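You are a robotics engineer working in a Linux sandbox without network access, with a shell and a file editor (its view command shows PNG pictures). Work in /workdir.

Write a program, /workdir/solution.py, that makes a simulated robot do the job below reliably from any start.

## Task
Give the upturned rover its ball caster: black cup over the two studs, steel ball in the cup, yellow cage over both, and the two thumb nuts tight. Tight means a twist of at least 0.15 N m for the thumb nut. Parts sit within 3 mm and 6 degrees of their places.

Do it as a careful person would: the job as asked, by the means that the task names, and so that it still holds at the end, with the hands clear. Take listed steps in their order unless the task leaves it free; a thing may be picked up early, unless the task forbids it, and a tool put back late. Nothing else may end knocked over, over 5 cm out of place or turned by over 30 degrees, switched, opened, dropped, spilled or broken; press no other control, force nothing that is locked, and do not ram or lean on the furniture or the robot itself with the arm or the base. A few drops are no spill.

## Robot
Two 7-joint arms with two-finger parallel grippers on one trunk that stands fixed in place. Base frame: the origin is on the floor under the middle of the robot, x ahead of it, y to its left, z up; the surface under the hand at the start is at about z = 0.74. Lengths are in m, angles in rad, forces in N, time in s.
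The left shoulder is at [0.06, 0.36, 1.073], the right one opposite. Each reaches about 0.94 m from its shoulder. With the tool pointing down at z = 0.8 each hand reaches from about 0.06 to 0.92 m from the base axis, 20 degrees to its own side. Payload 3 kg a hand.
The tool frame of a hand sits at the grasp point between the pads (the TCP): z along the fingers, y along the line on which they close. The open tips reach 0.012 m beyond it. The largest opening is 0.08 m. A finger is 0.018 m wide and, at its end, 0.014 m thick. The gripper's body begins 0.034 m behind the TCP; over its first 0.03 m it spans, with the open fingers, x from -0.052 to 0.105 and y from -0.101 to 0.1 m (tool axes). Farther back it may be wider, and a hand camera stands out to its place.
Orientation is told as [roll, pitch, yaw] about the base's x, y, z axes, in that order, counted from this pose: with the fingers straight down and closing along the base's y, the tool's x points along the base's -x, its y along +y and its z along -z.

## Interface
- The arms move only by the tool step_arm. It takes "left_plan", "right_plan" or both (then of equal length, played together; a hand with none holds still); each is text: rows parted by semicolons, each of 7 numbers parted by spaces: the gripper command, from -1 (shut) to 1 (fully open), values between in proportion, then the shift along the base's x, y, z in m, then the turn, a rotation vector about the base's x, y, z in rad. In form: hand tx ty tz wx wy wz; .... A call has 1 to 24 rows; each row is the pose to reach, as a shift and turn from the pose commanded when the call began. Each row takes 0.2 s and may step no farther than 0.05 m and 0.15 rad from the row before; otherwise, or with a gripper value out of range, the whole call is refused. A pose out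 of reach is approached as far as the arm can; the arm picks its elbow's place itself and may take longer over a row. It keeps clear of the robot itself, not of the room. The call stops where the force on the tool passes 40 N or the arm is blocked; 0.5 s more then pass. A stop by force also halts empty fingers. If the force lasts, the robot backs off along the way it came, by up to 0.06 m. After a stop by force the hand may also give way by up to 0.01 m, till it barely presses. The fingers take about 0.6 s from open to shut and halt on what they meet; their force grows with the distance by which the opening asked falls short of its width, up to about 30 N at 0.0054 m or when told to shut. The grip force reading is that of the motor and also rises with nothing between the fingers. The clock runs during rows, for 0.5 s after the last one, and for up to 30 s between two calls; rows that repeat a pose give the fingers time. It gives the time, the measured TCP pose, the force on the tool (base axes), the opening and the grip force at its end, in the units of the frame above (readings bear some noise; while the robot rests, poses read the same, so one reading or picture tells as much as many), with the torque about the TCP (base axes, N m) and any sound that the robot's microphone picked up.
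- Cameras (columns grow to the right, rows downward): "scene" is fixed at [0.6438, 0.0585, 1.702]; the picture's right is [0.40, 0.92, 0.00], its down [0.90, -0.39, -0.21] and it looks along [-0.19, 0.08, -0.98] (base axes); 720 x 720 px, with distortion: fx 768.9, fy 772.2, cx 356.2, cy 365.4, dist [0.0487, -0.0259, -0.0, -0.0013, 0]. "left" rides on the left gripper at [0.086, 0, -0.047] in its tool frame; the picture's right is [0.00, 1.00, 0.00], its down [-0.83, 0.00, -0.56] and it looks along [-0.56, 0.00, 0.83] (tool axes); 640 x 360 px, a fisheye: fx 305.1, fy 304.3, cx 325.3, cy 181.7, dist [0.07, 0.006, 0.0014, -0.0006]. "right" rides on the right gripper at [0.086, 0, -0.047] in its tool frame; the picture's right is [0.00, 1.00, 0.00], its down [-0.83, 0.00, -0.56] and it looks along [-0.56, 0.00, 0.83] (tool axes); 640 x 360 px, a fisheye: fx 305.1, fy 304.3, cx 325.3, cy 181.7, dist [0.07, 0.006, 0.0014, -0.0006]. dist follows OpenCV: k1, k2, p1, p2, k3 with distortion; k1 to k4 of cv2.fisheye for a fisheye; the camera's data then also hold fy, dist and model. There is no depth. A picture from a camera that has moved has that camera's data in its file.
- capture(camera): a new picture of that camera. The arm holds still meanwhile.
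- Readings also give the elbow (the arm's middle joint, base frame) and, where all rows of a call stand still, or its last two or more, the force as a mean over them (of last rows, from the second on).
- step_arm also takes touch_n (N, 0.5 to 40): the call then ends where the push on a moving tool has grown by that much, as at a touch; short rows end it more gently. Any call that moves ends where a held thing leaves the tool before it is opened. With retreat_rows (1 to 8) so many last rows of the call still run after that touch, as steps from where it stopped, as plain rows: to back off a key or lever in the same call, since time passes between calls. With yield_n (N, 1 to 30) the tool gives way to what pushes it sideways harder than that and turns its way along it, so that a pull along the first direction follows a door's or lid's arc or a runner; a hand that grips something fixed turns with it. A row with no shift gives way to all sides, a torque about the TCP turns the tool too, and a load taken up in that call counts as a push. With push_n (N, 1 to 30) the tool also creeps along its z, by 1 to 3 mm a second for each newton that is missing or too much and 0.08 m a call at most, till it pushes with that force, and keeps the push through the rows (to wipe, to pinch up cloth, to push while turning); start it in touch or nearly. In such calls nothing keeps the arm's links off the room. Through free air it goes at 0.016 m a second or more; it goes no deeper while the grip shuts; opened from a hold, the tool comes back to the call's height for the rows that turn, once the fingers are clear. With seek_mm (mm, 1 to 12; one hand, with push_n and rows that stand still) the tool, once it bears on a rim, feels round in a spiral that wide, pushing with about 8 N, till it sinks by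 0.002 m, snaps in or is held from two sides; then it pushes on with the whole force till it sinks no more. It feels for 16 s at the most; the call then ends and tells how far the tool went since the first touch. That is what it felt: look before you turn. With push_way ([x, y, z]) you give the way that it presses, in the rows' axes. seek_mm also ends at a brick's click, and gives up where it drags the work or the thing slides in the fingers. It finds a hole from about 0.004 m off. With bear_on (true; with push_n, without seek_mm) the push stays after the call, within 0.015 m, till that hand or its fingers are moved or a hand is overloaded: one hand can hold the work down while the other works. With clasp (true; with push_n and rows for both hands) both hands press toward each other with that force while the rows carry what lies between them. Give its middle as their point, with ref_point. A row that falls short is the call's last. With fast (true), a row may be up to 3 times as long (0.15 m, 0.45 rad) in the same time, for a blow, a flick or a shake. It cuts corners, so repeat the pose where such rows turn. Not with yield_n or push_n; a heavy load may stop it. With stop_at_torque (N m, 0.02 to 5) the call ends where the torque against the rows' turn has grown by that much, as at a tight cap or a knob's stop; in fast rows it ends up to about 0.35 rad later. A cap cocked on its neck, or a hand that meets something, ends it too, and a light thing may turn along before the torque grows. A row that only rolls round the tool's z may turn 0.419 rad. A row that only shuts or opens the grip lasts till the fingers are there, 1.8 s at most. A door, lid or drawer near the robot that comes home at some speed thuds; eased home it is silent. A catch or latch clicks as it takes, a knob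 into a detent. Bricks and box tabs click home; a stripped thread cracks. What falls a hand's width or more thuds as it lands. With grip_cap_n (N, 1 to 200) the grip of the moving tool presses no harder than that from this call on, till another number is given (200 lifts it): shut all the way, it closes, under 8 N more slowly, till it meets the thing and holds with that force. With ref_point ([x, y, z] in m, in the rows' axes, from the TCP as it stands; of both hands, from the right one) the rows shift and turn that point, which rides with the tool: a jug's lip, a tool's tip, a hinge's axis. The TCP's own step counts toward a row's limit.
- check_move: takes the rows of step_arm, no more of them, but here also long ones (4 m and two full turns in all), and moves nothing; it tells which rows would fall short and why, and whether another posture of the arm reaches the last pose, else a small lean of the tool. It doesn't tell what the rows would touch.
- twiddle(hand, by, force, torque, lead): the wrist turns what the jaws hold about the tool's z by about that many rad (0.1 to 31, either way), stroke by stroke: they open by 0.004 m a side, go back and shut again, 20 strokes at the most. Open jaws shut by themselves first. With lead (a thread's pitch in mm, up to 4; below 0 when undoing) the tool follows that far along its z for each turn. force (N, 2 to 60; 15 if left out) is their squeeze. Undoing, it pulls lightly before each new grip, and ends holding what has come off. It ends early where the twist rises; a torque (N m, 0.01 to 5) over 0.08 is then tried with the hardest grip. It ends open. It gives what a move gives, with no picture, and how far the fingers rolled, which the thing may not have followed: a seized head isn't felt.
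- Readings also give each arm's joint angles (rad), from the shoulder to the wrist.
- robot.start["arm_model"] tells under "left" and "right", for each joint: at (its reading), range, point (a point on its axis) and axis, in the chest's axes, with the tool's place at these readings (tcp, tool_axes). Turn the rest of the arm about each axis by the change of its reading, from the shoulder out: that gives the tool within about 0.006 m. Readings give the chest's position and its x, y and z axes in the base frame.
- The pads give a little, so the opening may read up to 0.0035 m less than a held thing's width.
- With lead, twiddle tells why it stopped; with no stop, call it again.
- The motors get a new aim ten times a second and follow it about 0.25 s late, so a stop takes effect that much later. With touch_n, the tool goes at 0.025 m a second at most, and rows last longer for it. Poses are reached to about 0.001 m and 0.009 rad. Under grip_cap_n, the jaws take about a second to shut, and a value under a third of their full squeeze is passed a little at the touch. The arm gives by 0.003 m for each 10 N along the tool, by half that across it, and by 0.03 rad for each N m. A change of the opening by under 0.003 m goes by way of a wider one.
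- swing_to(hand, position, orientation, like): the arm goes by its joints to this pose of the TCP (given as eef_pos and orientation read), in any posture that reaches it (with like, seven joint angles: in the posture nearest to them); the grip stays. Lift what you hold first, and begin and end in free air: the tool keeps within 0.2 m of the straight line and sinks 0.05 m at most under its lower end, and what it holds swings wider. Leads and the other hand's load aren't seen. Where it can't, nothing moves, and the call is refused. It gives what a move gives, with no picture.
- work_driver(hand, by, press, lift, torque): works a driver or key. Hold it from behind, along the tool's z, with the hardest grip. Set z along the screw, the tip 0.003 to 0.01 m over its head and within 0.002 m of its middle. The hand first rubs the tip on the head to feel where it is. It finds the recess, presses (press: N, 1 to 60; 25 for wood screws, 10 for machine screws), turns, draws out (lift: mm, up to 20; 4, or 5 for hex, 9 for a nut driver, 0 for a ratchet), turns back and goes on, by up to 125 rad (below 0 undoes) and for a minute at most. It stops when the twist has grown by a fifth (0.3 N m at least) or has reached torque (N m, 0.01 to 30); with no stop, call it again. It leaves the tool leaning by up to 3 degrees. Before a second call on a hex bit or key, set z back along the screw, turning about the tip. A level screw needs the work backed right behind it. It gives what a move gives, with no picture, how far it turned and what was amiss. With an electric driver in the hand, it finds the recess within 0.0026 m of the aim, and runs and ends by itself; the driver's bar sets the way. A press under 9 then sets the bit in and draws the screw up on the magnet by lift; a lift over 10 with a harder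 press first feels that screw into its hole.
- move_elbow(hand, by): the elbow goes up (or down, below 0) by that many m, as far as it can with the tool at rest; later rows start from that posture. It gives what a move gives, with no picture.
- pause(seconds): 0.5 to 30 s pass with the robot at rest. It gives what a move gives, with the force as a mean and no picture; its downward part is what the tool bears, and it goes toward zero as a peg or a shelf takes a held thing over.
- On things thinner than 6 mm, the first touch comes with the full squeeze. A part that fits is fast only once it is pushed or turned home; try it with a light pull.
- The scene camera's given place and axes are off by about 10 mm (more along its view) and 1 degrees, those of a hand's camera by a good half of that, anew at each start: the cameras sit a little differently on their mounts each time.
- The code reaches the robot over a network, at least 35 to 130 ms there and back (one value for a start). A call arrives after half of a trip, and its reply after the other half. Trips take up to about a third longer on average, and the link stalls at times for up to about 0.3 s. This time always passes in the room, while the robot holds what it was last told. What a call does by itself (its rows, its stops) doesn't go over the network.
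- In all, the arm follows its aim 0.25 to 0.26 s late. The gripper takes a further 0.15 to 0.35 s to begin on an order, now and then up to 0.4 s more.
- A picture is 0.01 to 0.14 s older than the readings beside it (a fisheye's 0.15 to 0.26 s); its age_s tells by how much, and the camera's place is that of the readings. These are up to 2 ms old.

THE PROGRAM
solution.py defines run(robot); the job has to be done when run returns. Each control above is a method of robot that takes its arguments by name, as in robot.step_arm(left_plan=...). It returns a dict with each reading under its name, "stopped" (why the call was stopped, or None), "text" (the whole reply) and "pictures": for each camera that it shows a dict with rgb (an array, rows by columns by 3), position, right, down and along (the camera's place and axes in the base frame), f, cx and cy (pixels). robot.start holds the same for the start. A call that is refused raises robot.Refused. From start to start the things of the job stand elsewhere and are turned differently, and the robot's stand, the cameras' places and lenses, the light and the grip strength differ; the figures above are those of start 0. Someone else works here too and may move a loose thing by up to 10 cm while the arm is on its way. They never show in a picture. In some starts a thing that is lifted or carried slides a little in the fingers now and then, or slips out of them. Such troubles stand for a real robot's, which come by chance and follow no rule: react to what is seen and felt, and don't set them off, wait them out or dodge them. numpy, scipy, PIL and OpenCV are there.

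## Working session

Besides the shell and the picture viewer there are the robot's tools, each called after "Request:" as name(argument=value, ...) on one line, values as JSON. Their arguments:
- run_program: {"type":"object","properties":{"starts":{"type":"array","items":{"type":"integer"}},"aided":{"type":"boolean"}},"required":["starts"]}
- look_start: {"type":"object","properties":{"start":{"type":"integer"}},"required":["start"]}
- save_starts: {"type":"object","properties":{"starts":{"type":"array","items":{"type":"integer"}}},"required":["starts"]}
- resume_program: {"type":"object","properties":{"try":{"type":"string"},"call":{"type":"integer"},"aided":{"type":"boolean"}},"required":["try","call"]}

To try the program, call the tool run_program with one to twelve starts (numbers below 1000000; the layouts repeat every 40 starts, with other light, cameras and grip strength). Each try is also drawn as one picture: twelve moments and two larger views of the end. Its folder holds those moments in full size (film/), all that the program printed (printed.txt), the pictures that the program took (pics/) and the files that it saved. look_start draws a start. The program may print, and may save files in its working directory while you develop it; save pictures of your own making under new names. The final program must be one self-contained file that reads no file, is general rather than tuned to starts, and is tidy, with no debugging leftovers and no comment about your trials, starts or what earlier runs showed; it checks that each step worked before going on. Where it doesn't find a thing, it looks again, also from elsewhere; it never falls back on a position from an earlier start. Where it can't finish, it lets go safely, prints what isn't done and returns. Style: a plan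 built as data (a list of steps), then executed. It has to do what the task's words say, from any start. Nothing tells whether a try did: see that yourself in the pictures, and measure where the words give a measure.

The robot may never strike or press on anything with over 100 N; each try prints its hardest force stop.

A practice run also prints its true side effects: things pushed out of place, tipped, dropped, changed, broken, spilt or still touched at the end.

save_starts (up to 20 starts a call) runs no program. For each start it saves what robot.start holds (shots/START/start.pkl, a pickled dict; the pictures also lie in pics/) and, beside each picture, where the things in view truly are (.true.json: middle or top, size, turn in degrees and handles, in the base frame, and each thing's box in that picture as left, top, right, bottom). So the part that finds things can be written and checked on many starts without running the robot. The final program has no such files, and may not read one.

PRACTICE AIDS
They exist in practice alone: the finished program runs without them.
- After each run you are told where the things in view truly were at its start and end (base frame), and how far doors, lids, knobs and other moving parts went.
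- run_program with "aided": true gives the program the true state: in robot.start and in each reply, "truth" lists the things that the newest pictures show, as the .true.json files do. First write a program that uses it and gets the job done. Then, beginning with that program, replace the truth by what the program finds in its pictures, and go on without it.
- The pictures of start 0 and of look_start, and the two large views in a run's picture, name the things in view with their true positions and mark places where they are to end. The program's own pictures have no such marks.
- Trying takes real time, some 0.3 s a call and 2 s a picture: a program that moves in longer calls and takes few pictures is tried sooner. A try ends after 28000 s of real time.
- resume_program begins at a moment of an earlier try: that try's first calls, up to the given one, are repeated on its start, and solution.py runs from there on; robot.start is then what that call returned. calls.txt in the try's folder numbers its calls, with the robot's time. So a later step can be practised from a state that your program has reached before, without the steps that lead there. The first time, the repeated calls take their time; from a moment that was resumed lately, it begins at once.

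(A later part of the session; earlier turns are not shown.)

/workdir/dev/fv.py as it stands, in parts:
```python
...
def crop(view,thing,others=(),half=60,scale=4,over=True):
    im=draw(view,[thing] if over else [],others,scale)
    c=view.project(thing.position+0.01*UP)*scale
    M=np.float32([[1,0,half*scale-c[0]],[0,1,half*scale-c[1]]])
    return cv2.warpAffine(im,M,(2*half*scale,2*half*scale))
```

Request:
run_program(starts=[1063,1064,1065,1066,1067,1068,1069,1070,1071,1072,1073,1074])

```text
start 1063: the program ran to its end; ended at 734 s after 414 calls; force stops 0; side effects: none; picture: runs/060_start1063/film.png
truly, at the start (base frame, m): upturned rover middle [0.675, -0.081, 0.787], turned 78.0 degrees; caster cup middle [0.759, 0.35, 0.752], turned -93.0 degrees; steel ball middle [0.756, 0.162, 0.753], turned -66.0 degrees; caster cage middle [0.666, 0.32, 0.763], turned 107.0 degrees; thumb nut middle [0.592, 0.374, 0.751], turned -123.0 degrees; thumb nut middle [0.534, 0.284, 0.746], turned 11.0 degrees; caster parts board middle [0.64, 0.26, 0.745], turned -90.0 degrees; model wheel middle [0.844, -0.1, 0.755], turned -58.0 degrees; nine-hole beam middle [0.81, -0.26, 0.745], turned -28.0 degrees; wheels tray middle [0.87, -0.1, 0.76], turned -90.0 degrees; thirty-six-tooth gear middle [0.83, 0.061, 0.747], turned -78.0 degrees; model wheel middle [0.896, -0.16, 0.755], turned -62.0 degrees
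truly, at the end (base frame, m): upturned rover middle [0.675, -0.085, 0.787], turned 77.0 degrees; caster cup middle [0.729, -0.097, 0.802], turned -103.0 degrees; steel ball middle [0.729, -0.097, 0.822], turned -96.0 degrees; caster cage middle [0.729, -0.097, 0.814], turned 77.0 degrees; thumb nut middle [0.741, -0.047, 0.808], turned 21.0 degrees; thumb nut middle [0.717, -0.148, 0.808], turned -38.0 degrees
truly, parts that move: main mouse second button slides from 0 (shut) to 1 (open) mm: -0 at the start, -0 to -0 on the way, -0 at the end; main mouse wheel turns from 0 (shut) to 360 (open) degrees: -0 at the start, -0 to -0 on the way, -0 at the end; main mouse main button slides from 0 (shut) to 1 (open) mm: -0 at the start, -0 to -0 on the way, -0 at the end; tower power button slides from 0 (shut) to 2 (open) mm: -0 at the start, -0 to -0 on the way, -0 at the end
find the rover and the parts
put the cup over the studs
  the cup slipped out
put the ball in the cup
put the cage over both
put the first nut on its stud
tighten the first nut
  the first nut holds against 0.30 N m, -0.2 mm above the cage
put the second nut on its stud
tighten the second nut
  the second nut holds against 0.29 N m, 0.2 mm above the cage
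let go
leave the rover where it stood
take the hands away
The caster is fitted and both nuts are tight.

start 1064: the program ran to its end; ended at 660 s after 400 calls; force stops 0; side effects: none; picture: runs/060_start1064/film.png
truly, at the start (base frame, m): upturned rover middle [0.687, -0.133, 0.787], turned 177.0 degrees; caster cup middle [0.738, 0.25, 0.757], turned -90.0 degrees; steel ball middle [0.82, 0.203, 0.753], turned 105.0 degrees; caster cage middle [0.646, 0.233, 0.763], turned 91.0 degrees; thumb nut middle [0.585, 0.185, 0.746], turned 11.0 degrees; thumb nut middle [0.622, -0.004, 0.746], turned -126.0 degrees; caster parts board middle [0.69, 0.21, 0.745], turned -90.0 degrees
truly, at the end (base frame, m): upturned rover middle [0.686, -0.132, 0.787], turned 177.0 degrees; caster cup middle [0.689, -0.076, 0.802], turned 177.0 degrees; steel ball middle [0.689, -0.076, 0.822], turned 27.0 degrees; caster cage middle [0.689, -0.076, 0.814], turned 178.0 degrees; thumb nut middle [0.637, -0.073, 0.808], turned -18.0 degrees; thumb nut middle [0.741, -0.079, 0.808], turned 179.0 degrees
truly, parts that move: main mouse second button slides from 0 (shut) to 1 (open) mm: -0 at the start, -0 to -0 on the way, -0 at the end; main mouse wheel turns from 0 (shut) to 360 (open) degrees: -0 at the start, -0 to -0 on the way, -0 at the end; main mouse main button slides from 0 (shut) to 1 (open) mm: -0 at the start, -0 to -0 on the way, -0 at the end
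find the rover and the parts
put the cup over the studs
  the cup is not where it was
put the ball in the cup
put the cage over both
  the cage stopped 2.0 mm from its seat; lining it up again
put the first nut on its stud
tighten the first nut
  the first nut holds against 0.35 N m, -0.0 mm above the cage
put the second nut on its stud
tighten the second nut
  the second nut holds against 0.32 N m, -0.1 mm above the cage
let go
leave the rover where it stood
take the hands away
The caster is fitted and both nuts are tight.

start 1065: the program ran to its end; ended at 574 s after 338 calls; force stops 0; side effects: none; picture: runs/060_start1065/film.png
truly, at the start (base frame, m): upturned rover middle [0.676, -0.033, 0.787], turned -82.0 degrees; caster cup middle [0.659, 0.325, 0.757], turned -92.0 degrees; steel ball middle [0.541, 0.062, 0.753], turned -101.0 degrees; caster cage middle [0.569, 0.328, 0.763], turned -92.0 degrees; thumb nut middle [0.739, 0.324, 0.746], turned 74.0 degrees; thumb nut middle [0.542, 0.224, 0.751], turned 9.0 degrees; nine-hole beam middle [0.81, -0.26, 0.745], turned -28.0 degrees; model wheel middle [0.844, -0.1, 0.755], turned -58.0 degrees; thirty-six-tooth gear middle [0.84, -0.34, 0.743], turned -90.0 degrees; model wheel middle [0.896, -0.16, 0.755], turned -62.0 degrees; wheels tray middle [0.87, -0.1, 0.76], turned -90.0 degrees; caster parts board middle [0.61, 0.287, 0.745], turned -92.0 degrees; model wheel middle [0.896, -0.04, 0.755], turned -52.0 degrees; generator crank middle [0.913, -0.5, 0.823], turned to -0.0 degrees (shut 0.0, open 360.0); thirty-six-tooth gear middle [0.83, 0.061, 0.747], turned -78.0 degrees
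truly, at the end (base frame, m): upturned rover middle [0.674, -0.032, 0.787], turned -83.0 degrees; caster cup middle [0.618, -0.04, 0.802], turned -83.0 degrees; steel ball middle [0.618, -0.04, 0.822], turned -95.0 degrees; caster cage middle [0.619, -0.04, 0.814], turned -83.0 degrees; thumb nut middle [0.624, -0.091, 0.808], turned -15.0 degrees; thumb nut middle [0.612, 0.013, 0.808], turned -99.0 degrees; caster parts board middle [0.61, 0.287, 0.745], turned -92.0 degrees
truly, parts that move: generator crank turns from 0 (shut) to 360 (open) degrees: -0 at the start, -0 to -0 on the way, -0 at the end; generator pinion turns from 0 (shut) to 360 (open) degrees: 0 at the start, 0 to 0 on the way, 0 at the end; main mouse second button slides from 0 (shut) to 1 (open) mm: -0 at the start, -0 to -0 on the way, -0 at the end; main mouse wheel turns from 0 (shut) to 360 (open) degrees: -0 at the start, -0 to -0 on the way, -0 at the end; main mouse main button slides from 0 (shut) to 1 (open) mm: -0 at the start, -0 to -0 on the way, -0 at the end; tower power button slides from 0 (shut) to 2 (open) mm: -0 at the start, -0 to -0 on the way, -0 at the end
find the rover and the parts
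put the cup over the studs
put the ball in the cup
put the cage over both
put the first nut on its stud
tighten the first nut
  the first nut holds against 0.37 N m, -0.0 mm above the cage
put the second nut on its stud
  the fingers shut to 0 mm on the nut
tighten the second nut
  the second nut holds against 0.32 N m, -0.0 mm above the cage
let go
leave the rover where it stood
take the hands away
The caster is fitted and both nuts are tight.

start 1066: the program ran to its end; ended at 797 s after 479 calls; force stops 0; side effects: none; picture: runs/060_start1066/film.png
truly, at the start (base frame, m): upturned rover middle [0.686, -0.122, 0.787], turned 144.0 degrees; caster cup middle [0.71, 0.211, 0.757], turned -107.0 degrees; steel ball middle [0.749, 0.04, 0.753], turned -39.0 degrees; caster cage middle [0.633, 0.252, 0.763], turned -90.0 degrees; thumb nut middle [0.815, 0.321, 0.746], turned -161.0 degrees; thumb nut middle [0.655, 0.111, 0.751], turned 35.0 degrees; caster parts board middle [0.674, 0.212, 0.745], turned -90.0 degrees; eject button middle [0.841, 0.521, 1.014], slid to -0.0 (shut 0.0, open 0.002); memory stick middle [0.834, 0.384, 0.744], turned -70.0 degrees; fifteen-hole beam middle [0.878, 0.284, 0.749], turned -88.0 degrees; eleven-hole beam middle [0.906, 0.29, 0.749], turned -91.0 degrees; forty-tooth gear middle [0.88, 0.129, 0.747], turned -126.0 degrees; beams tray middle [0.92, 0.29, 0.76], turned -90.0 degrees; thirteen-hole beam middle [0.934, 0.299, 0.749], turned -91.0 degrees; twenty-four-tooth gear middle [0.88, 0.07, 0.747], turned -50.0 degrees; main mouse middle [0.716, 0.574, 0.761], turned -48.0 degrees
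truly, at the end (base frame, m): upturned rover middle [0.687, -0.121, 0.787], turned 144.0 degrees; caster cup middle [0.72, -0.075, 0.802], turned 144.0 degrees; steel ball middle [0.72, -0.075, 0.822], turned -90.0 degrees; caster cage middle [0.72, -0.075, 0.814], turned -36.0 degrees; thumb nut middle [0.678, -0.045, 0.808], turned -48.0 degrees; thumb nut middle [0.762, -0.106, 0.808], turned 55.0 degrees
truly, parts that move: eject button slides from 0 (shut) to 2 (open) mm: -0 at the start, -0 to -0 on the way, -0 at the end; main mouse second button slides from 0 (shut) to 1 (open) mm: -0 at the start, -0 to -0 on the way, -0 at the end; main mouse wheel turns from 0 (shut) to 360 (open) degrees: -0 at the start, -0 to -0 on the way, -0 at the end; main mouse main button slides from 0 (shut) to 1 (open) mm: -0 at the start, -0 to -0 on the way, -0 at the end; tower power button slides from 0 (shut) to 2 (open) mm: -0 at the start, -0 to -0 on the way, -0 at the end
find the rover and the parts
put the cup over the studs
put the ball in the cup
put the cage over both
put the first nut on its stud
  the nut slipped out
  the nut slipped out
tighten the first nut
  the first nut holds against 0.27 N m, 0.0 mm above the cage
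put the second nut on its stud
  the second nut does not take the thread; turning it over
  the nut slipped out
tighten the second nut
  the second nut holds against 0.27 N m, -0.1 mm above the cage
let go
leave the rover where it stood
take the hands away
The caster is fitted and both nuts are tight.

start 1067: the program ran to its end; ended at 675 s after 382 calls; force stops 0; side effects: none; picture: runs/060_start1067/film.png
truly, at the start (base frame, m): upturned rover middle [0.745, -0.125, 0.787], turned -162.0 degrees; caster cup middle [0.816, 0.236, 0.757], turned -85.0 degrees; steel ball middle [0.791, 0.109, 0.758], turned 105.0 degrees; caster cage middle [0.726, 0.228, 0.763], turned -85.0 degrees; thumb nut middle [0.628, 0.105, 0.746], turned 25.0 degrees; thumb nut middle [0.631, 0.019, 0.746], turned -108.0 degrees; caster parts board middle [0.772, 0.192, 0.745], turned -85.0 degrees; eject button middle [0.891, 0.521, 1.014], slid to -0.0 (shut 0.0, open 0.002); forty-tooth gear middle [0.93, 0.129, 0.747], turned -126.0 degrees; fifteen-hole beam middle [0.928, 0.284, 0.749], turned -88.0 degrees
truly, at the end (base frame, m): upturned rover middle [0.74, -0.125, 0.787], turned -166.0 degrees; caster cup middle [0.726, -0.071, 0.802], turned -165.0 degrees; steel ball middle [0.726, -0.071, 0.822], turned 1.0 degrees; caster cage middle [0.726, -0.071, 0.814], turned 15.0 degrees; thumb nut middle [0.676, -0.084, 0.808], turned 29.0 degrees; thumb nut middle [0.777, -0.058, 0.808], turned -81.0 degrees
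truly, parts that move: eject button slides from 0 (shut) to 2 (open) mm: -0 at the start, -0 to -0 on the way, -0 at the end; main mouse second button slides from 0 (shut) to 1 (open) mm: -0 at the start, -0 to -0 on the way, -0 at the end; main mouse wheel turns from 0 (shut) to 360 (open) degrees: -0 at the start, -0 to -0 on the way, -0 at the end; main mouse main button slides from 0 (shut) to 1 (open) mm: -0 at the start, -0 to -0 on the way, -0 at the end
find the rover and the parts
put the cup over the studs
put the ball in the cup
put the cage over both
put the first nut on its stud
tighten the first nut
  the first nut holds against 0.34 N m, 0.1 mm above the cage
put the second nut on its stud
tighten the second nut
  the second nut holds against 0.29 N m, 0.0 mm above the cage
let go
leave the rover where it stood
take the hands away
The caster is fitted and both nuts are tight.

start 1068: the program ran to its end; ended at 722 s after 406 calls; force stops 0; side effects: none; picture: runs/060_start1068/film.png
truly, at the start (base frame, m): upturned rover middle [0.775, -0.052, 0.787], turned -98.0 degrees; caster cup middle [0.761, 0.271, 0.757], turned -89.0 degrees; steel ball middle [0.859, 0.204, 0.753], turned -5.0 degrees; caster cage middle [0.671, 0.269, 0.763], turned -89.0 degrees; thumb nut middle [0.752, 0.16, 0.751], turned -168.0 degrees; thumb nut middle [0.644, -0.026, 0.746], turned -12.0 degrees; caster parts board middle [0.714, 0.23, 0.745], turned -89.0 degrees; memory stick middle [0.884, 0.384, 0.744], turned -70.0 degrees; main mouse middle [0.766, 0.574, 0.761], turned -48.0 degrees; hard mouse pad middle [0.737, 0.593, 0.741], turned -87.0 degrees; main mouse second button middle [0.796, 0.581, 0.767], slid to -0.0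 (shut 0.0, open 0.001); main mouse wheel middle [0.787, 0.593, 0.767], turned to -0.0 degrees (shut 0.0, open 360.0); programming lead plug middle [0.882, 0.619, 0.968], turned -90.0 degrees; fifteen-hole beam middle [0.928, 0.284, 0.749], turned -88.0 degrees; main mouse main button middle [0.777, 0.603, 0.767], slid to -0.0 (shut 0.0, open 0.001); tower power button middle [0.891, 0.58, 0.854], slid to -0.0 (shut 0.0, open 0.002)
truly, at the end (base frame, m): upturned rover middle [0.774, -0.051, 0.787], turned -97.0 degrees; caster cup middle [0.719, -0.044, 0.802], turned -97.0 degrees; steel ball middle [0.719, -0.044, 0.822], turned -12.0 degrees; caster cage middle [0.719, -0.044, 0.814], turned -97.0 degrees; thumb nut middle [0.712, -0.096, 0.808], turned -129.0 degrees; thumb nut middle [0.726, 0.008, 0.808], turned 15.0 degrees
truly, parts that move: main mouse second button slides from 0 (shut) to 1 (open) mm: -0 at the start, -0 to -0 on the way, -0 at the end; main mouse wheel turns from 0 (shut) to 360 (open) degrees: -0 at the start, -0 to -0 on the way, -0 at the end; main mouse main button slides from 0 (shut) to 1 (open) mm: -0 at the start, -0 to -0 on the way, -0 at the end; tower power button slides from 0 (shut) to 2 (open) mm: -0 at the start, -0 to -0 on the way, -0 at the end
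find the rover and the parts
put the cup over the studs
put the ball in the cup
put the cage over both
put the first nut on its stud
tighten the first nut
  the first nut holds against 0.20 N m, -0.1 mm above the cage
put the second nut on its stud
  the nut slipped out
tighten the second nut
  the second nut holds against 0.23 N m, 0.1 mm above the cage
let go
leave the rover where it stood
take the hands away
The caster is fitted and both nuts are tight.

start 1069: the program ran to its end; ended at 626 s after 367 calls; force stops 0; side effects: none; picture: runs/060_start1069/film.png
truly, at the start (base frame, m): upturned rover middle [0.669, -0.022, 0.787], turned -98.0 degrees; caster cup middle [0.69, 0.293, 0.757], turned -101.0 degrees; steel ball middle [0.523, 0.3, 0.753], turned 86.0 degrees; caster cage middle [0.626, 0.3, 0.763], turned -93.0 degrees; thumb nut middle [0.538, 0.086, 0.746], turned 112.0 degrees; thumb nut middle [0.533, 0.033, 0.746], turned -44.0 degrees; caster parts board middle [0.665, 0.258, 0.745], turned -93.0 degrees; memory stick middle [0.784, 0.434, 0.744], turned -70.0 degrees; fifteen-hole beam middle [0.828, 0.334, 0.749], turned -88.0 degrees; programming lead plug middle [0.782, 0.669, 0.968], turned -90.0 degrees; eleven-hole beam middle [0.856, 0.34, 0.749], turned -91.0 degrees; disc tray middle [0.858, 0.632, 1.036], slid to 0.0 (shut 0.0, open 0.14); main mouse middle [0.666, 0.624, 0.761], turned -48.0 degrees; tower power button middle [0.791, 0.63, 0.854], slid to -0.0 (shut 0.0, open 0.002); forty-tooth gear middle [0.83, 0.179, 0.747], turned -126.0 degrees; beams tray middle [0.87, 0.34, 0.76], turned -90.0 degrees
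truly, at the end (base frame, m): upturned rover middle [0.665, -0.022, 0.787], turned -101.0 degrees; caster cup middle [0.61, -0.012, 0.802], turned -101.0 degrees; steel ball middle [0.61, -0.012, 0.822], turned 75.0 degrees; caster cage middle [0.61, -0.012, 0.814], turned -101.0 degrees; thumb nut middle [0.6, -0.063, 0.808], turned 72.0 degrees; thumb nut middle [0.62, 0.039, 0.808], turned -153.0 degrees
truly, parts that move: disc tray slides from 0 (shut) to 140 (open) mm: 0 at the start, 0 to 0 on the way, 0 at the end; tower power button slides from 0 (shut) to 2 (open) mm: -0 at the start, -0 to -0 on the way, -0 at the end; main mouse second button slides from 0 (shut) to 1 (open) mm: -0 at the start, -0 to -0 on the way, -0 at the end; main mouse wheel turns from 0 (shut) to 360 (open) degrees: -0 at the start, -0 to -0 on the way, -0 at the end; main mouse main button slides from 0 (shut) to 1 (open) mm: -0 at the start, -0 to -0 on the way, -0 at the end
find the rover and the parts
put the cup over the studs
put the ball in the cup
put the cage over both
put the first nut on its stud
tighten the first nut
  the first nut holds against 0.26 N m, 0.2 mm above the cage
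put the second nut on its stud
  the nut is not where it was
tighten the second nut
  the second nut holds against 0.36 N m, 0.1 mm above the cage
let go
leave the rover where it stood
take the hands away
The caster is fitted and both nuts are tight.

start 1070: the program ran to its end; ended at 756 s after 455 calls; force stops 0; side effects: none; picture: runs/060_start1070/film.png
truly, at the start (base frame, m): upturned rover middle [0.631, -0.11, 0.787], turned 98.0 degrees; caster cup middle [0.689, 0.23, 0.757], turned 105.0 degrees; steel ball middle [0.706, 0.034, 0.753], turned 34.0 degrees; caster cage middle [0.598, 0.25, 0.763], turned -90.0 degrees; thumb nut middle [0.765, 0.158, 0.746], turned 52.0 degrees; thumb nut middle [0.522, 0.186, 0.746], turned 147.0 degrees; caster parts board middle [0.64, 0.21, 0.745], turned -90.0 degrees; eject button middle [0.791, 0.521, 1.014], slid to -0.0 (shut 0.0, open 0.002); memory stick middle [0.784, 0.384, 0.744], turned -70.0 degrees; fifteen-hole beam middle [0.828, 0.284, 0.749], turned -88.0 degrees; eleven-hole beam middle [0.856, 0.29, 0.749], turned -91.0 degrees; programming lead plug middle [0.782, 0.619, 0.968], turned -90.0 degrees; beams tray middle [0.87, 0.29, 0.76], turned -90.0 degrees; forty-tooth gear middle [0.83, 0.129, 0.747], turned -126.0 degrees; disc tray middle [0.858, 0.582, 1.036], slid to 0.0 (shut 0.0, open 0.14); tower power button middle [0.791, 0.58, 0.854], slid to -0.0 (shut 0.0, open 0.002)
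truly, at the end (base frame, m): upturned rover middle [0.632, -0.114, 0.787], turned 98.0 degrees; caster cup middle [0.687, -0.106, 0.802], turned 99.0 degrees; steel ball middle [0.687, -0.106, 0.822], turned -62.0 degrees; caster cage middle [0.687, -0.106, 0.814], turned -81.0 degrees; thumb nut middle [0.695, -0.157, 0.808], turned -128.0 degrees; thumb nut middle [0.186, -0.067, 0.052], turned -33.0 degrees
truly, parts that move: eject button slides from 0 (shut) to 2 (open) mm: -0 at the start, -0 to -0 on the way, -0 at the end; disc tray slides from 0 (shut) to 140 (open) mm: 0 at the start, 0 to 0 on the way, 0 at the end; tower power button slides from 0 (shut) to 2 (open) mm: -0 at the start, -0 to -0 on the way, -0 at the end; main mouse second button slides from 0 (shut) to 1 (open) mm: -0 at the start, -0 to -0 on the way, -0 at the end; main mouse wheel turns from 0 (shut) to 360 (open) degrees: -0 at the start, -0 to -0 on the way, -0 at the end; main mouse main button slides from 0 (shut) to 1 (open) mm: -0 at the start, -0 to -0 on the way, -0 at the end; kitchen scale tare button slides from 0 (shut) to 2 (open) mm: -0 at the start, -0 to -0 on the way, -0 at the end
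find the rover and the parts
put the cup over the studs
put the ball in the cup
put the cage over both
put the first nut on its stud
  the nut is not where it was
  the hand touched something beside the nut; choosing another grasp
tighten the first nut
  the first nut holds against 0.27 N m, -0.1 mm above the cage
put the second nut on its stud
  the nut slipped out
  no hand can bring the nut to the rover
  no hand can bring the nut to the rover
  no hand can bring the nut to the rover
  no hand can bring the nut to the rover
  no hand can bring the nut to the rover
  no hand can bring the nut to the rover
  no hand can bring the nut to the rover
  no hand can bring the nut to the rover
  no hand can bring the nut to the rover
let go
leave the rover where it stood
take the hands away
Not done: put the second nut on its stud; tighten the second nut

start 1071: the program ran to its end; ended at 790 s after 447 calls; force stops 0; side effects: none; picture: runs/060_start1071/film.png
truly, at the start (base frame, m): upturned rover middle [0.761, -0.17, 0.787], turned 3.0 degrees; caster cup middle [0.787, 0.212, 0.757], turned 115.0 degrees; steel ball middle [0.738, 0.01, 0.753], turned -13.0 degrees; caster cage middle [0.706, 0.216, 0.763], turned -90.0 degrees; thumb nut middle [0.681, -0.024, 0.746], turned -92.0 degrees; thumb nut middle [0.602, 0.013, 0.746], turned -40.0 degrees; caster parts board middle [0.748, 0.176, 0.745], turned -90.0 degrees
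truly, at the end (base frame, m): upturned rover middle [0.758, -0.172, 0.787], turned 2.0 degrees; caster cup middle [0.761, -0.229, 0.802], turned -177.0 degrees; steel ball middle [0.761, -0.229, 0.822], turned 141.0 degrees; caster cage middle [0.761, -0.228, 0.814], turned 3.0 degrees; thumb nut middle [0.709, -0.23, 0.808], turned -52.0 degrees; thumb nut middle [0.813, -0.226, 0.808], turned -149.0 degrees
truly, parts that move: main mouse second button slides from 0 (shut) to 1 (open) mm: -0 at the start, -0 to -0 on the way, -0 at the end; tower power button slides from 0 (shut) to 2 (open) mm: -0 at the start, -0 to -0 on the way, -0 at the end; main mouse wheel turns from 0 (shut) to 360 (open) degrees: -0 at the start, -0 to -0 on the way, -0 at the end; main mouse main button slides from 0 (shut) to 1 (open) mm: -0 at the start, -0 to -0 on the way, -0 at the end
find the rover and the parts
put the cup over the studs
put the ball in the cup
put the cage over both
  the cage is not where it was
put the first nut on its stud
tighten the first nut
  the first nut holds against 0.37 N m, 0.1 mm above the cage
put the second nut on its stud
tighten the second nut
  the second nut holds against 0.26 N m, 0.2 mm above the cage
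let go
leave the rover where it stood
take the hands away
The caster is fitted and both nuts are tight.

start 1072: the program ran to its end; ended at 671 s after 373 calls; force stops 0; side effects: none; picture: runs/060_start1072/film.png
truly, at the start (base frame, m): upturned rover middle [0.755, -0.169, 0.787], turned -157.0 degrees; caster cup middle [0.774, 0.189, 0.757], turned 85.0 degrees; steel ball middle [0.856, 0.123, 0.753], turned -82.0 degrees; caster cage middle [0.698, 0.2, 0.763], turned -90.0 degrees; thumb nut middle [0.646, -0.005, 0.746], turned 129.0 degrees; thumb nut middle [0.624, 0.186, 0.746], turned 151.0 degrees; caster parts board middle [0.74, 0.16, 0.745], turned -90.0 degrees; eject button middle [0.891, 0.471, 1.014], slid to -0.0 (shut 0.0, open 0.002); programming lead plug middle [0.881, 0.569, 0.968], turned -90.0 degrees
truly, at the end (base frame, m): upturned rover middle [0.754, -0.17, 0.787], turned -156.0 degrees; caster cup middle [0.732, -0.119, 0.802], turned -156.0 degrees; steel ball middle [0.732, -0.119, 0.822], turned -149.0 degrees; caster cage middle [0.732, -0.119, 0.814], turned -156.0 degrees; thumb nut middle [0.779, -0.098, 0.808], turned 57.0 degrees; thumb nut middle [0.684, -0.14, 0.808], turned 147.0 degrees
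truly, parts that move: eject button slides from 0 (shut) to 2 (open) mm: -0 at the start, -0 to -0 on the way, -0 at the end; main mouse second button slides from 0 (shut) to 1 (open) mm: -0 at the start, -0 to -0 on the way, -0 at the end; main mouse wheel turns from 0 (shut) to 360 (open) degrees: -0 at the start, -0 to -0 on the way, -0 at the end; main mouse main button slides from 0 (shut) to 1 (open) mm: -0 at the start, -0 to -0 on the way, -0 at the end; tower power button slides from 0 (shut) to 2 (open) mm: -0 at the start, -0 to -0 on the way, -0 at the end
find the rover and the parts
put the cup over the studs
put the ball in the cup
put the cage over both
put the first nut on its stud
tighten the first nut
  the first nut holds against 0.27 N m, 0.1 mm above the cage
put the second nut on its stud
tighten the second nut
  the second nut holds against 0.35 N m, 0.1 mm above the cage
let go
leave the rover where it stood
take the hands away
The caster is fitted and both nuts are tight.

start 1073: the program ran to its end; ended at 686 s after 402 calls; force stops 0; side effects: none; picture: runs/060_start1073/film.png
truly, at the start (base frame, m): upturned rover middle [0.684, -0.134, 0.787], turned 163.0 degrees; caster cup middle [0.708, 0.249, 0.757], turned -95.0 degrees; steel ball middle [0.646, 0.022, 0.753], turned -81.0 degrees; caster cage middle [0.632, 0.255, 0.763], turned -90.0 degrees; thumb nut middle [0.801, 0.146, 0.746], turned 0.0 degrees; thumb nut middle [0.814, 0.258, 0.746], turned -16.0 degrees; caster parts board middle [0.674, 0.215, 0.745], turned -90.0 degrees; nine-hole beam middle [0.86, -0.31, 0.745], turned -28.0 degrees
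truly, at the end (base frame, m): upturned rover middle [0.685, -0.133, 0.787], turned 164.0 degrees; caster cup middle [0.701, -0.08, 0.802], turned -16.0 degrees; steel ball middle [0.701, -0.08, 0.822], turned -142.0 degrees; caster cage middle [0.7, -0.079, 0.814], turned -16.0 degrees; thumb nut middle [0.751, -0.094, 0.808], turned 66.0 degrees; thumb nut middle [0.651, -0.065, 0.808], turned 35.0 degrees
truly, parts that move: main mouse second button slides from 0 (shut) to 1 (open) mm: -0 at the start, -0 to -0 on the way, -0 at the end; main mouse wheel turns from 0 (shut) to 360 (open) degrees: -0 at the start, -0 to -0 on the way, -0 at the end; main mouse main button slides from 0 (shut) to 1 (open) mm: -0 at the start, -0 to -0 on the way, -0 at the end; tower power button slides from 0 (shut) to 2 (open) mm: -0 at the start, -0 to -0 on the way, -0 at the end
find the rover and the parts
put the cup over the studs
put the ball in the cup
put the cage over both
put the first nut on its stud
tighten the first nut
  the first nut holds against 0.25 N m, 0.2 mm above the cage
put the second nut on its stud
  the nut slipped out
tighten the second nut
  the second nut holds against 0.34 N m, 0.1 mm above the cage
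let go
leave the rover where it stood
take the hands away
The caster is fitted and both nuts are tight.

start 1074: the program ran to its end; ended at 676 s after 376 calls; force stops 0; side effects: none; picture: runs/060_start1074/film.png
truly, at the start (base frame, m): upturned rover middle [0.611, -0.124, 0.787], turned 72.0 degrees; caster cup middle [0.602, 0.271, 0.757], turned -166.0 degrees; steel ball middle [0.554, 0.177, 0.758], turned -7.0 degrees; caster cage middle [0.475, 0.285, 0.758], turned 89.0 degrees; thumb nut middle [0.714, 0.197, 0.746], turned -88.0 degrees; thumb nut middle [0.635, 0.041, 0.746], turned -168.0 degrees; caster parts board middle [0.59, 0.21, 0.745], turned -90.0 degrees; nine-hole beam middle [0.76, -0.31, 0.745], turned -28.0 degrees; memory stick middle [0.734, 0.384, 0.744], turned -70.0 degrees; model wheel middle [0.794, -0.15, 0.755], turned -58.0 degrees; fifteen-hole beam middle [0.778, 0.284, 0.749], turned -88.0 degrees; thirty-six-tooth gear middle [0.79, -0.39, 0.743], turned -90.0 degrees; wheels tray middle [0.82, -0.15, 0.76], turned -90.0 degrees; programming lead plug middle [0.732, 0.619, 0.968], turned -90.0 degrees; model wheel middle [0.846, -0.21, 0.755], turned -62.0 degrees; eleven-hole beam middle [0.806, 0.29, 0.749], turned -91.0 degrees
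truly, at the end (base frame, m): upturned rover middle [0.61, -0.127, 0.787], turned 70.0 degrees; caster cup middle [0.662, -0.147, 0.802], turned 70.0 degrees; steel ball middle [0.662, -0.147, 0.822], turned -146.0 degrees; caster cage middle [0.663, -0.147, 0.814], turned -110.0 degrees; thumb nut middle [0.68, -0.098, 0.808], turned -136.0 degrees; thumb nut middle [0.644, -0.196, 0.808], turned 16.0 degrees; main mouse middle [0.616, 0.574, 0.761], turned -48.0 degrees; hard mouse pad middle [0.587, 0.593, 0.741], turned -87.0 degrees; main mouse second button middle [0.646, 0.581, 0.767], slid to -0.0 (shut 0.0, open 0.001); caster parts board middle [0.59, 0.21, 0.745], turned -90.0 degrees
truly, parts that move: main mouse main button slides from 0 (shut) to 1 (open) mm: -0 at the start, -0 to -0 on the way, -0 at the end; main mouse second button slides from 0 (shut) to 1 (open) mm: -0 at the start, -0 to -0 on the way, -0 at the end; main mouse wheel turns from 0 (shut) to 360 (open) degrees: -0 at the start, -0 to -0 on the way, -0 at the end
find the rover and the parts
put the cup over the studs
put the ball in the cup
put the cage over both
put the first nut on its stud
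tighten the first nut
  the first nut holds against 0.22 N m, -0.1 mm above the cage
put the second nut on its stud
  the nut slipped out
tighten the second nut
  the second nut holds against 0.24 N m, 0.1 mm above the cage
let go
leave the rover where it stood
take the hands away
The caster is fitted and both nuts are tight.
```

View /workdir/runs/060_start1070/film.png

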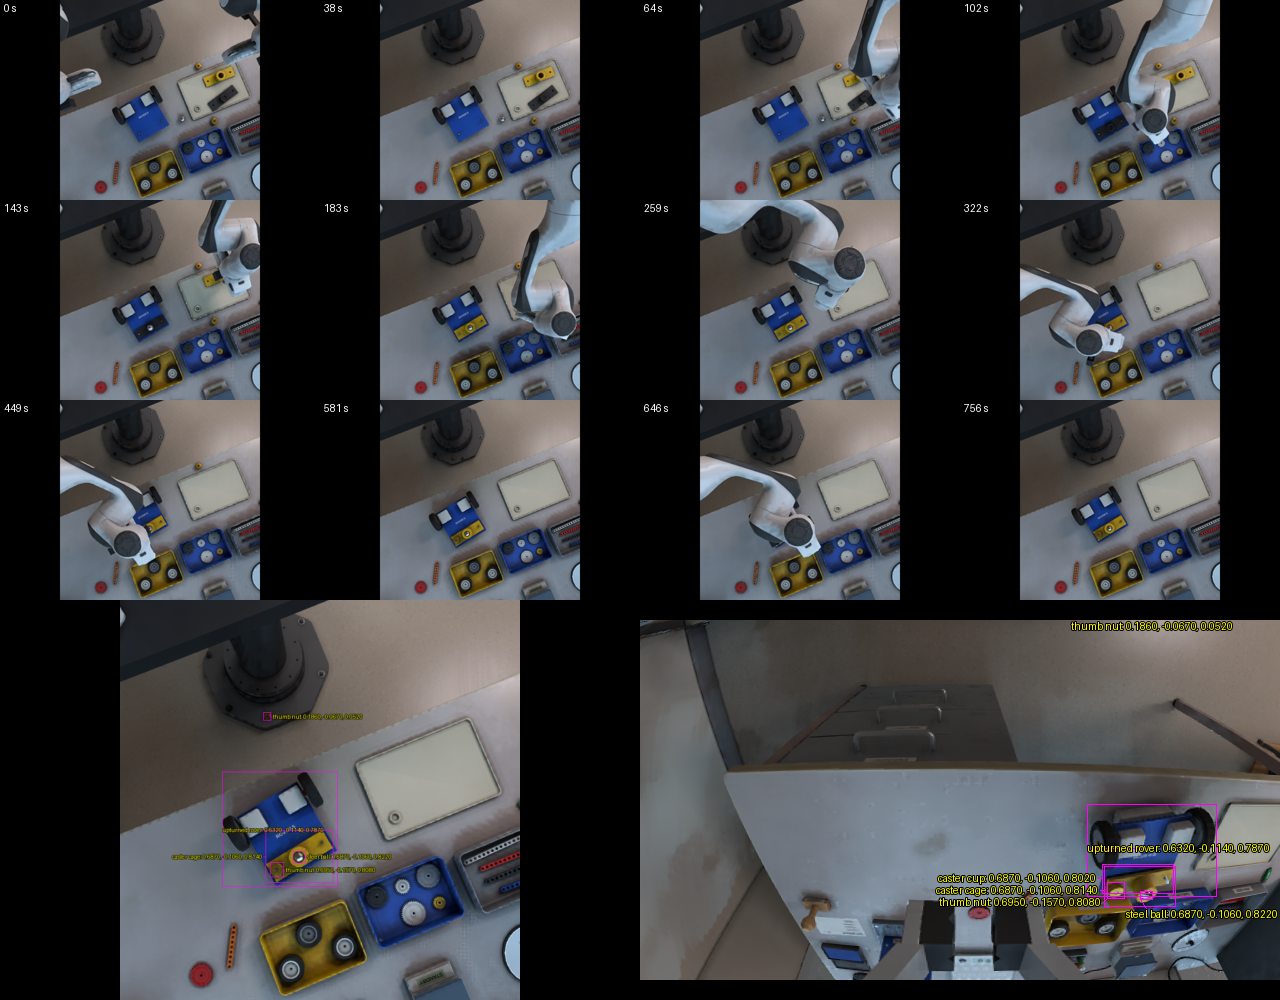

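```bash
cd /workdir; ls runs/060_start1070/pics | grep png | sort -n | tr '\n' ' ' | tail -c 900; echo; ls runs/060_start1063/film; python3 - <<'E'
from PIL import Image, ImageDraw
im=Image.new('RGB',(1600,1200))
for i,s in enumerate(range(1063,1075)):
    p=Image.open(f'runs/060_start{s}/film.png').convert('RGB').crop((120,600,520,1000))
    ImageDraw.Draw(p).text((5,5),str(s),fill=(255,0,0))
    im.paste(p,((i%4)*400,(i//4)*400))
im.save('/tmp/ends.png')
E
```

```text
5_right.png 018_right.png 022_right.png 025_right.png 030_left.png 034_left.png 038_left.png 041_left.png 045_left.png 048_left.png 053_left.png 064_left.png 073_left.png 077_left.png 082_left.png 093_left.png 106_left.png 111_left.png 116_left.png 126_left.png 134_left.png 138_left.png 141_left.png 146_left.png 152_left.png 156_left.png 160_left.png 168_left.png 171_left.png 177_left.png 197_right.png 201_right.png 211_right.png 224_right.png 313_left.png 317_left.png 330_left.png 339_right.png 341_scene.png 344_left.png 348_right.png 352_left.png 362_left.png 365_left.png 369_right.png 379_left.png 383_right.png 385_scene.png 388_right.png 393_right.png 400_right.png 405_right.png 413_right.png 418_right.png 425_right.png 431_right.png 438_right.png 443_right.png 450_right.png 455_right.png 463_right.png 468_right.png 475_right.png 480_right.png 488_right.png 494_left.png 503_left.png 
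00_0s.png
01_36s.png
02_61s.png
03_99s.png
04_134s.png
05_187s.png
06_235s.png
07_325s.png
08_450s.png
09_588s.png
10_659s.png
11_734s.png
```

View /tmp/ends.png

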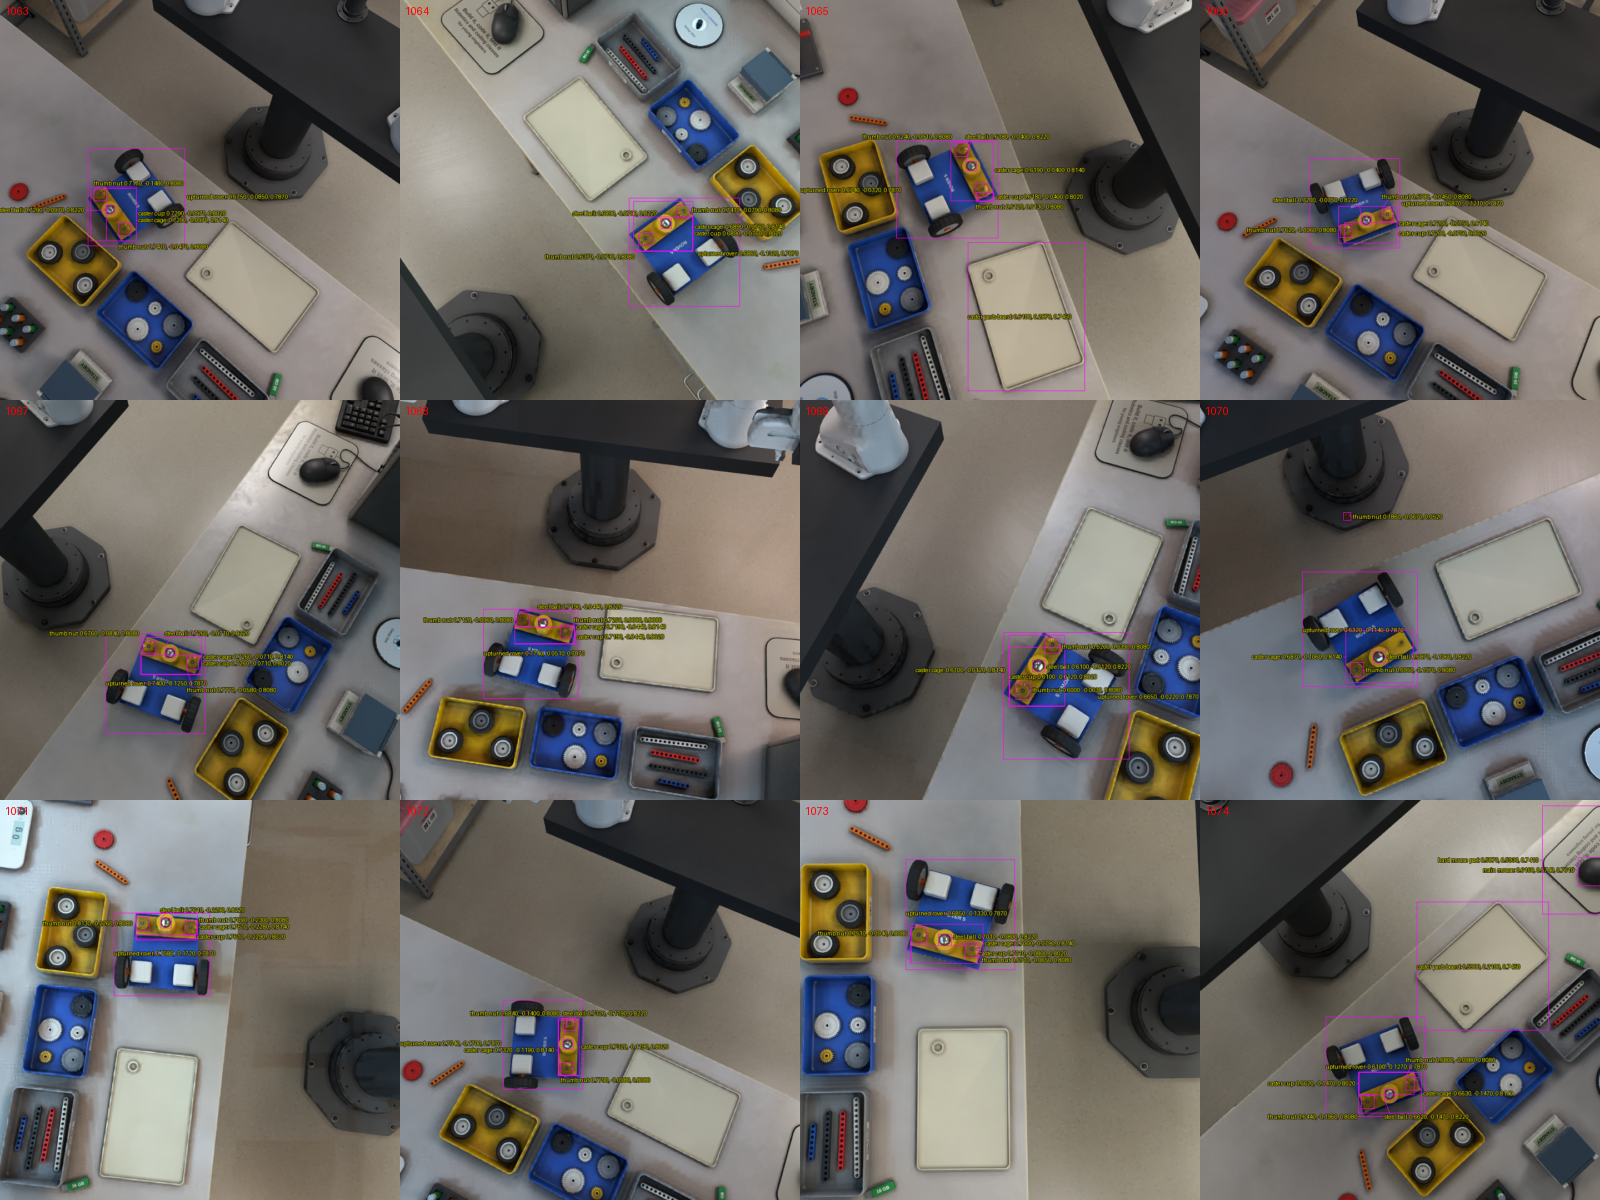

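```bash
cd /workdir; md5sum solution.py dev/final_060.py runs/060_start1074/solution.py; grep -n "^import\|^from" solution.py; grep -c "open(" solution.py; grep -h "slipped out" runs/060_start*/printed.txt | sort | uniq -c; grep -l "slipped out" runs/060_start*/printed.txt
```

```text
c49d3307c917066632390b7cb7ba8918  solution.py
c49d3307c917066632390b7cb7ba8918  dev/final_060.py
c49d3307c917066632390b7cb7ba8918  runs/060_start1074/solution.py
7:import copy
8:from collections import namedtuple
10:import cv2
11:import numpy as np
12:from scipy.spatial.transform import Rotation
0
      1   the cup slipped out
      7   the nut slipped out
runs/060_start1063/printed.txt
runs/060_start1066/printed.txt
runs/060_start1068/printed.txt
runs/060_start1070/printed.txt
runs/060_start1073/printed.txt
runs/060_start1074/printed.txt
```

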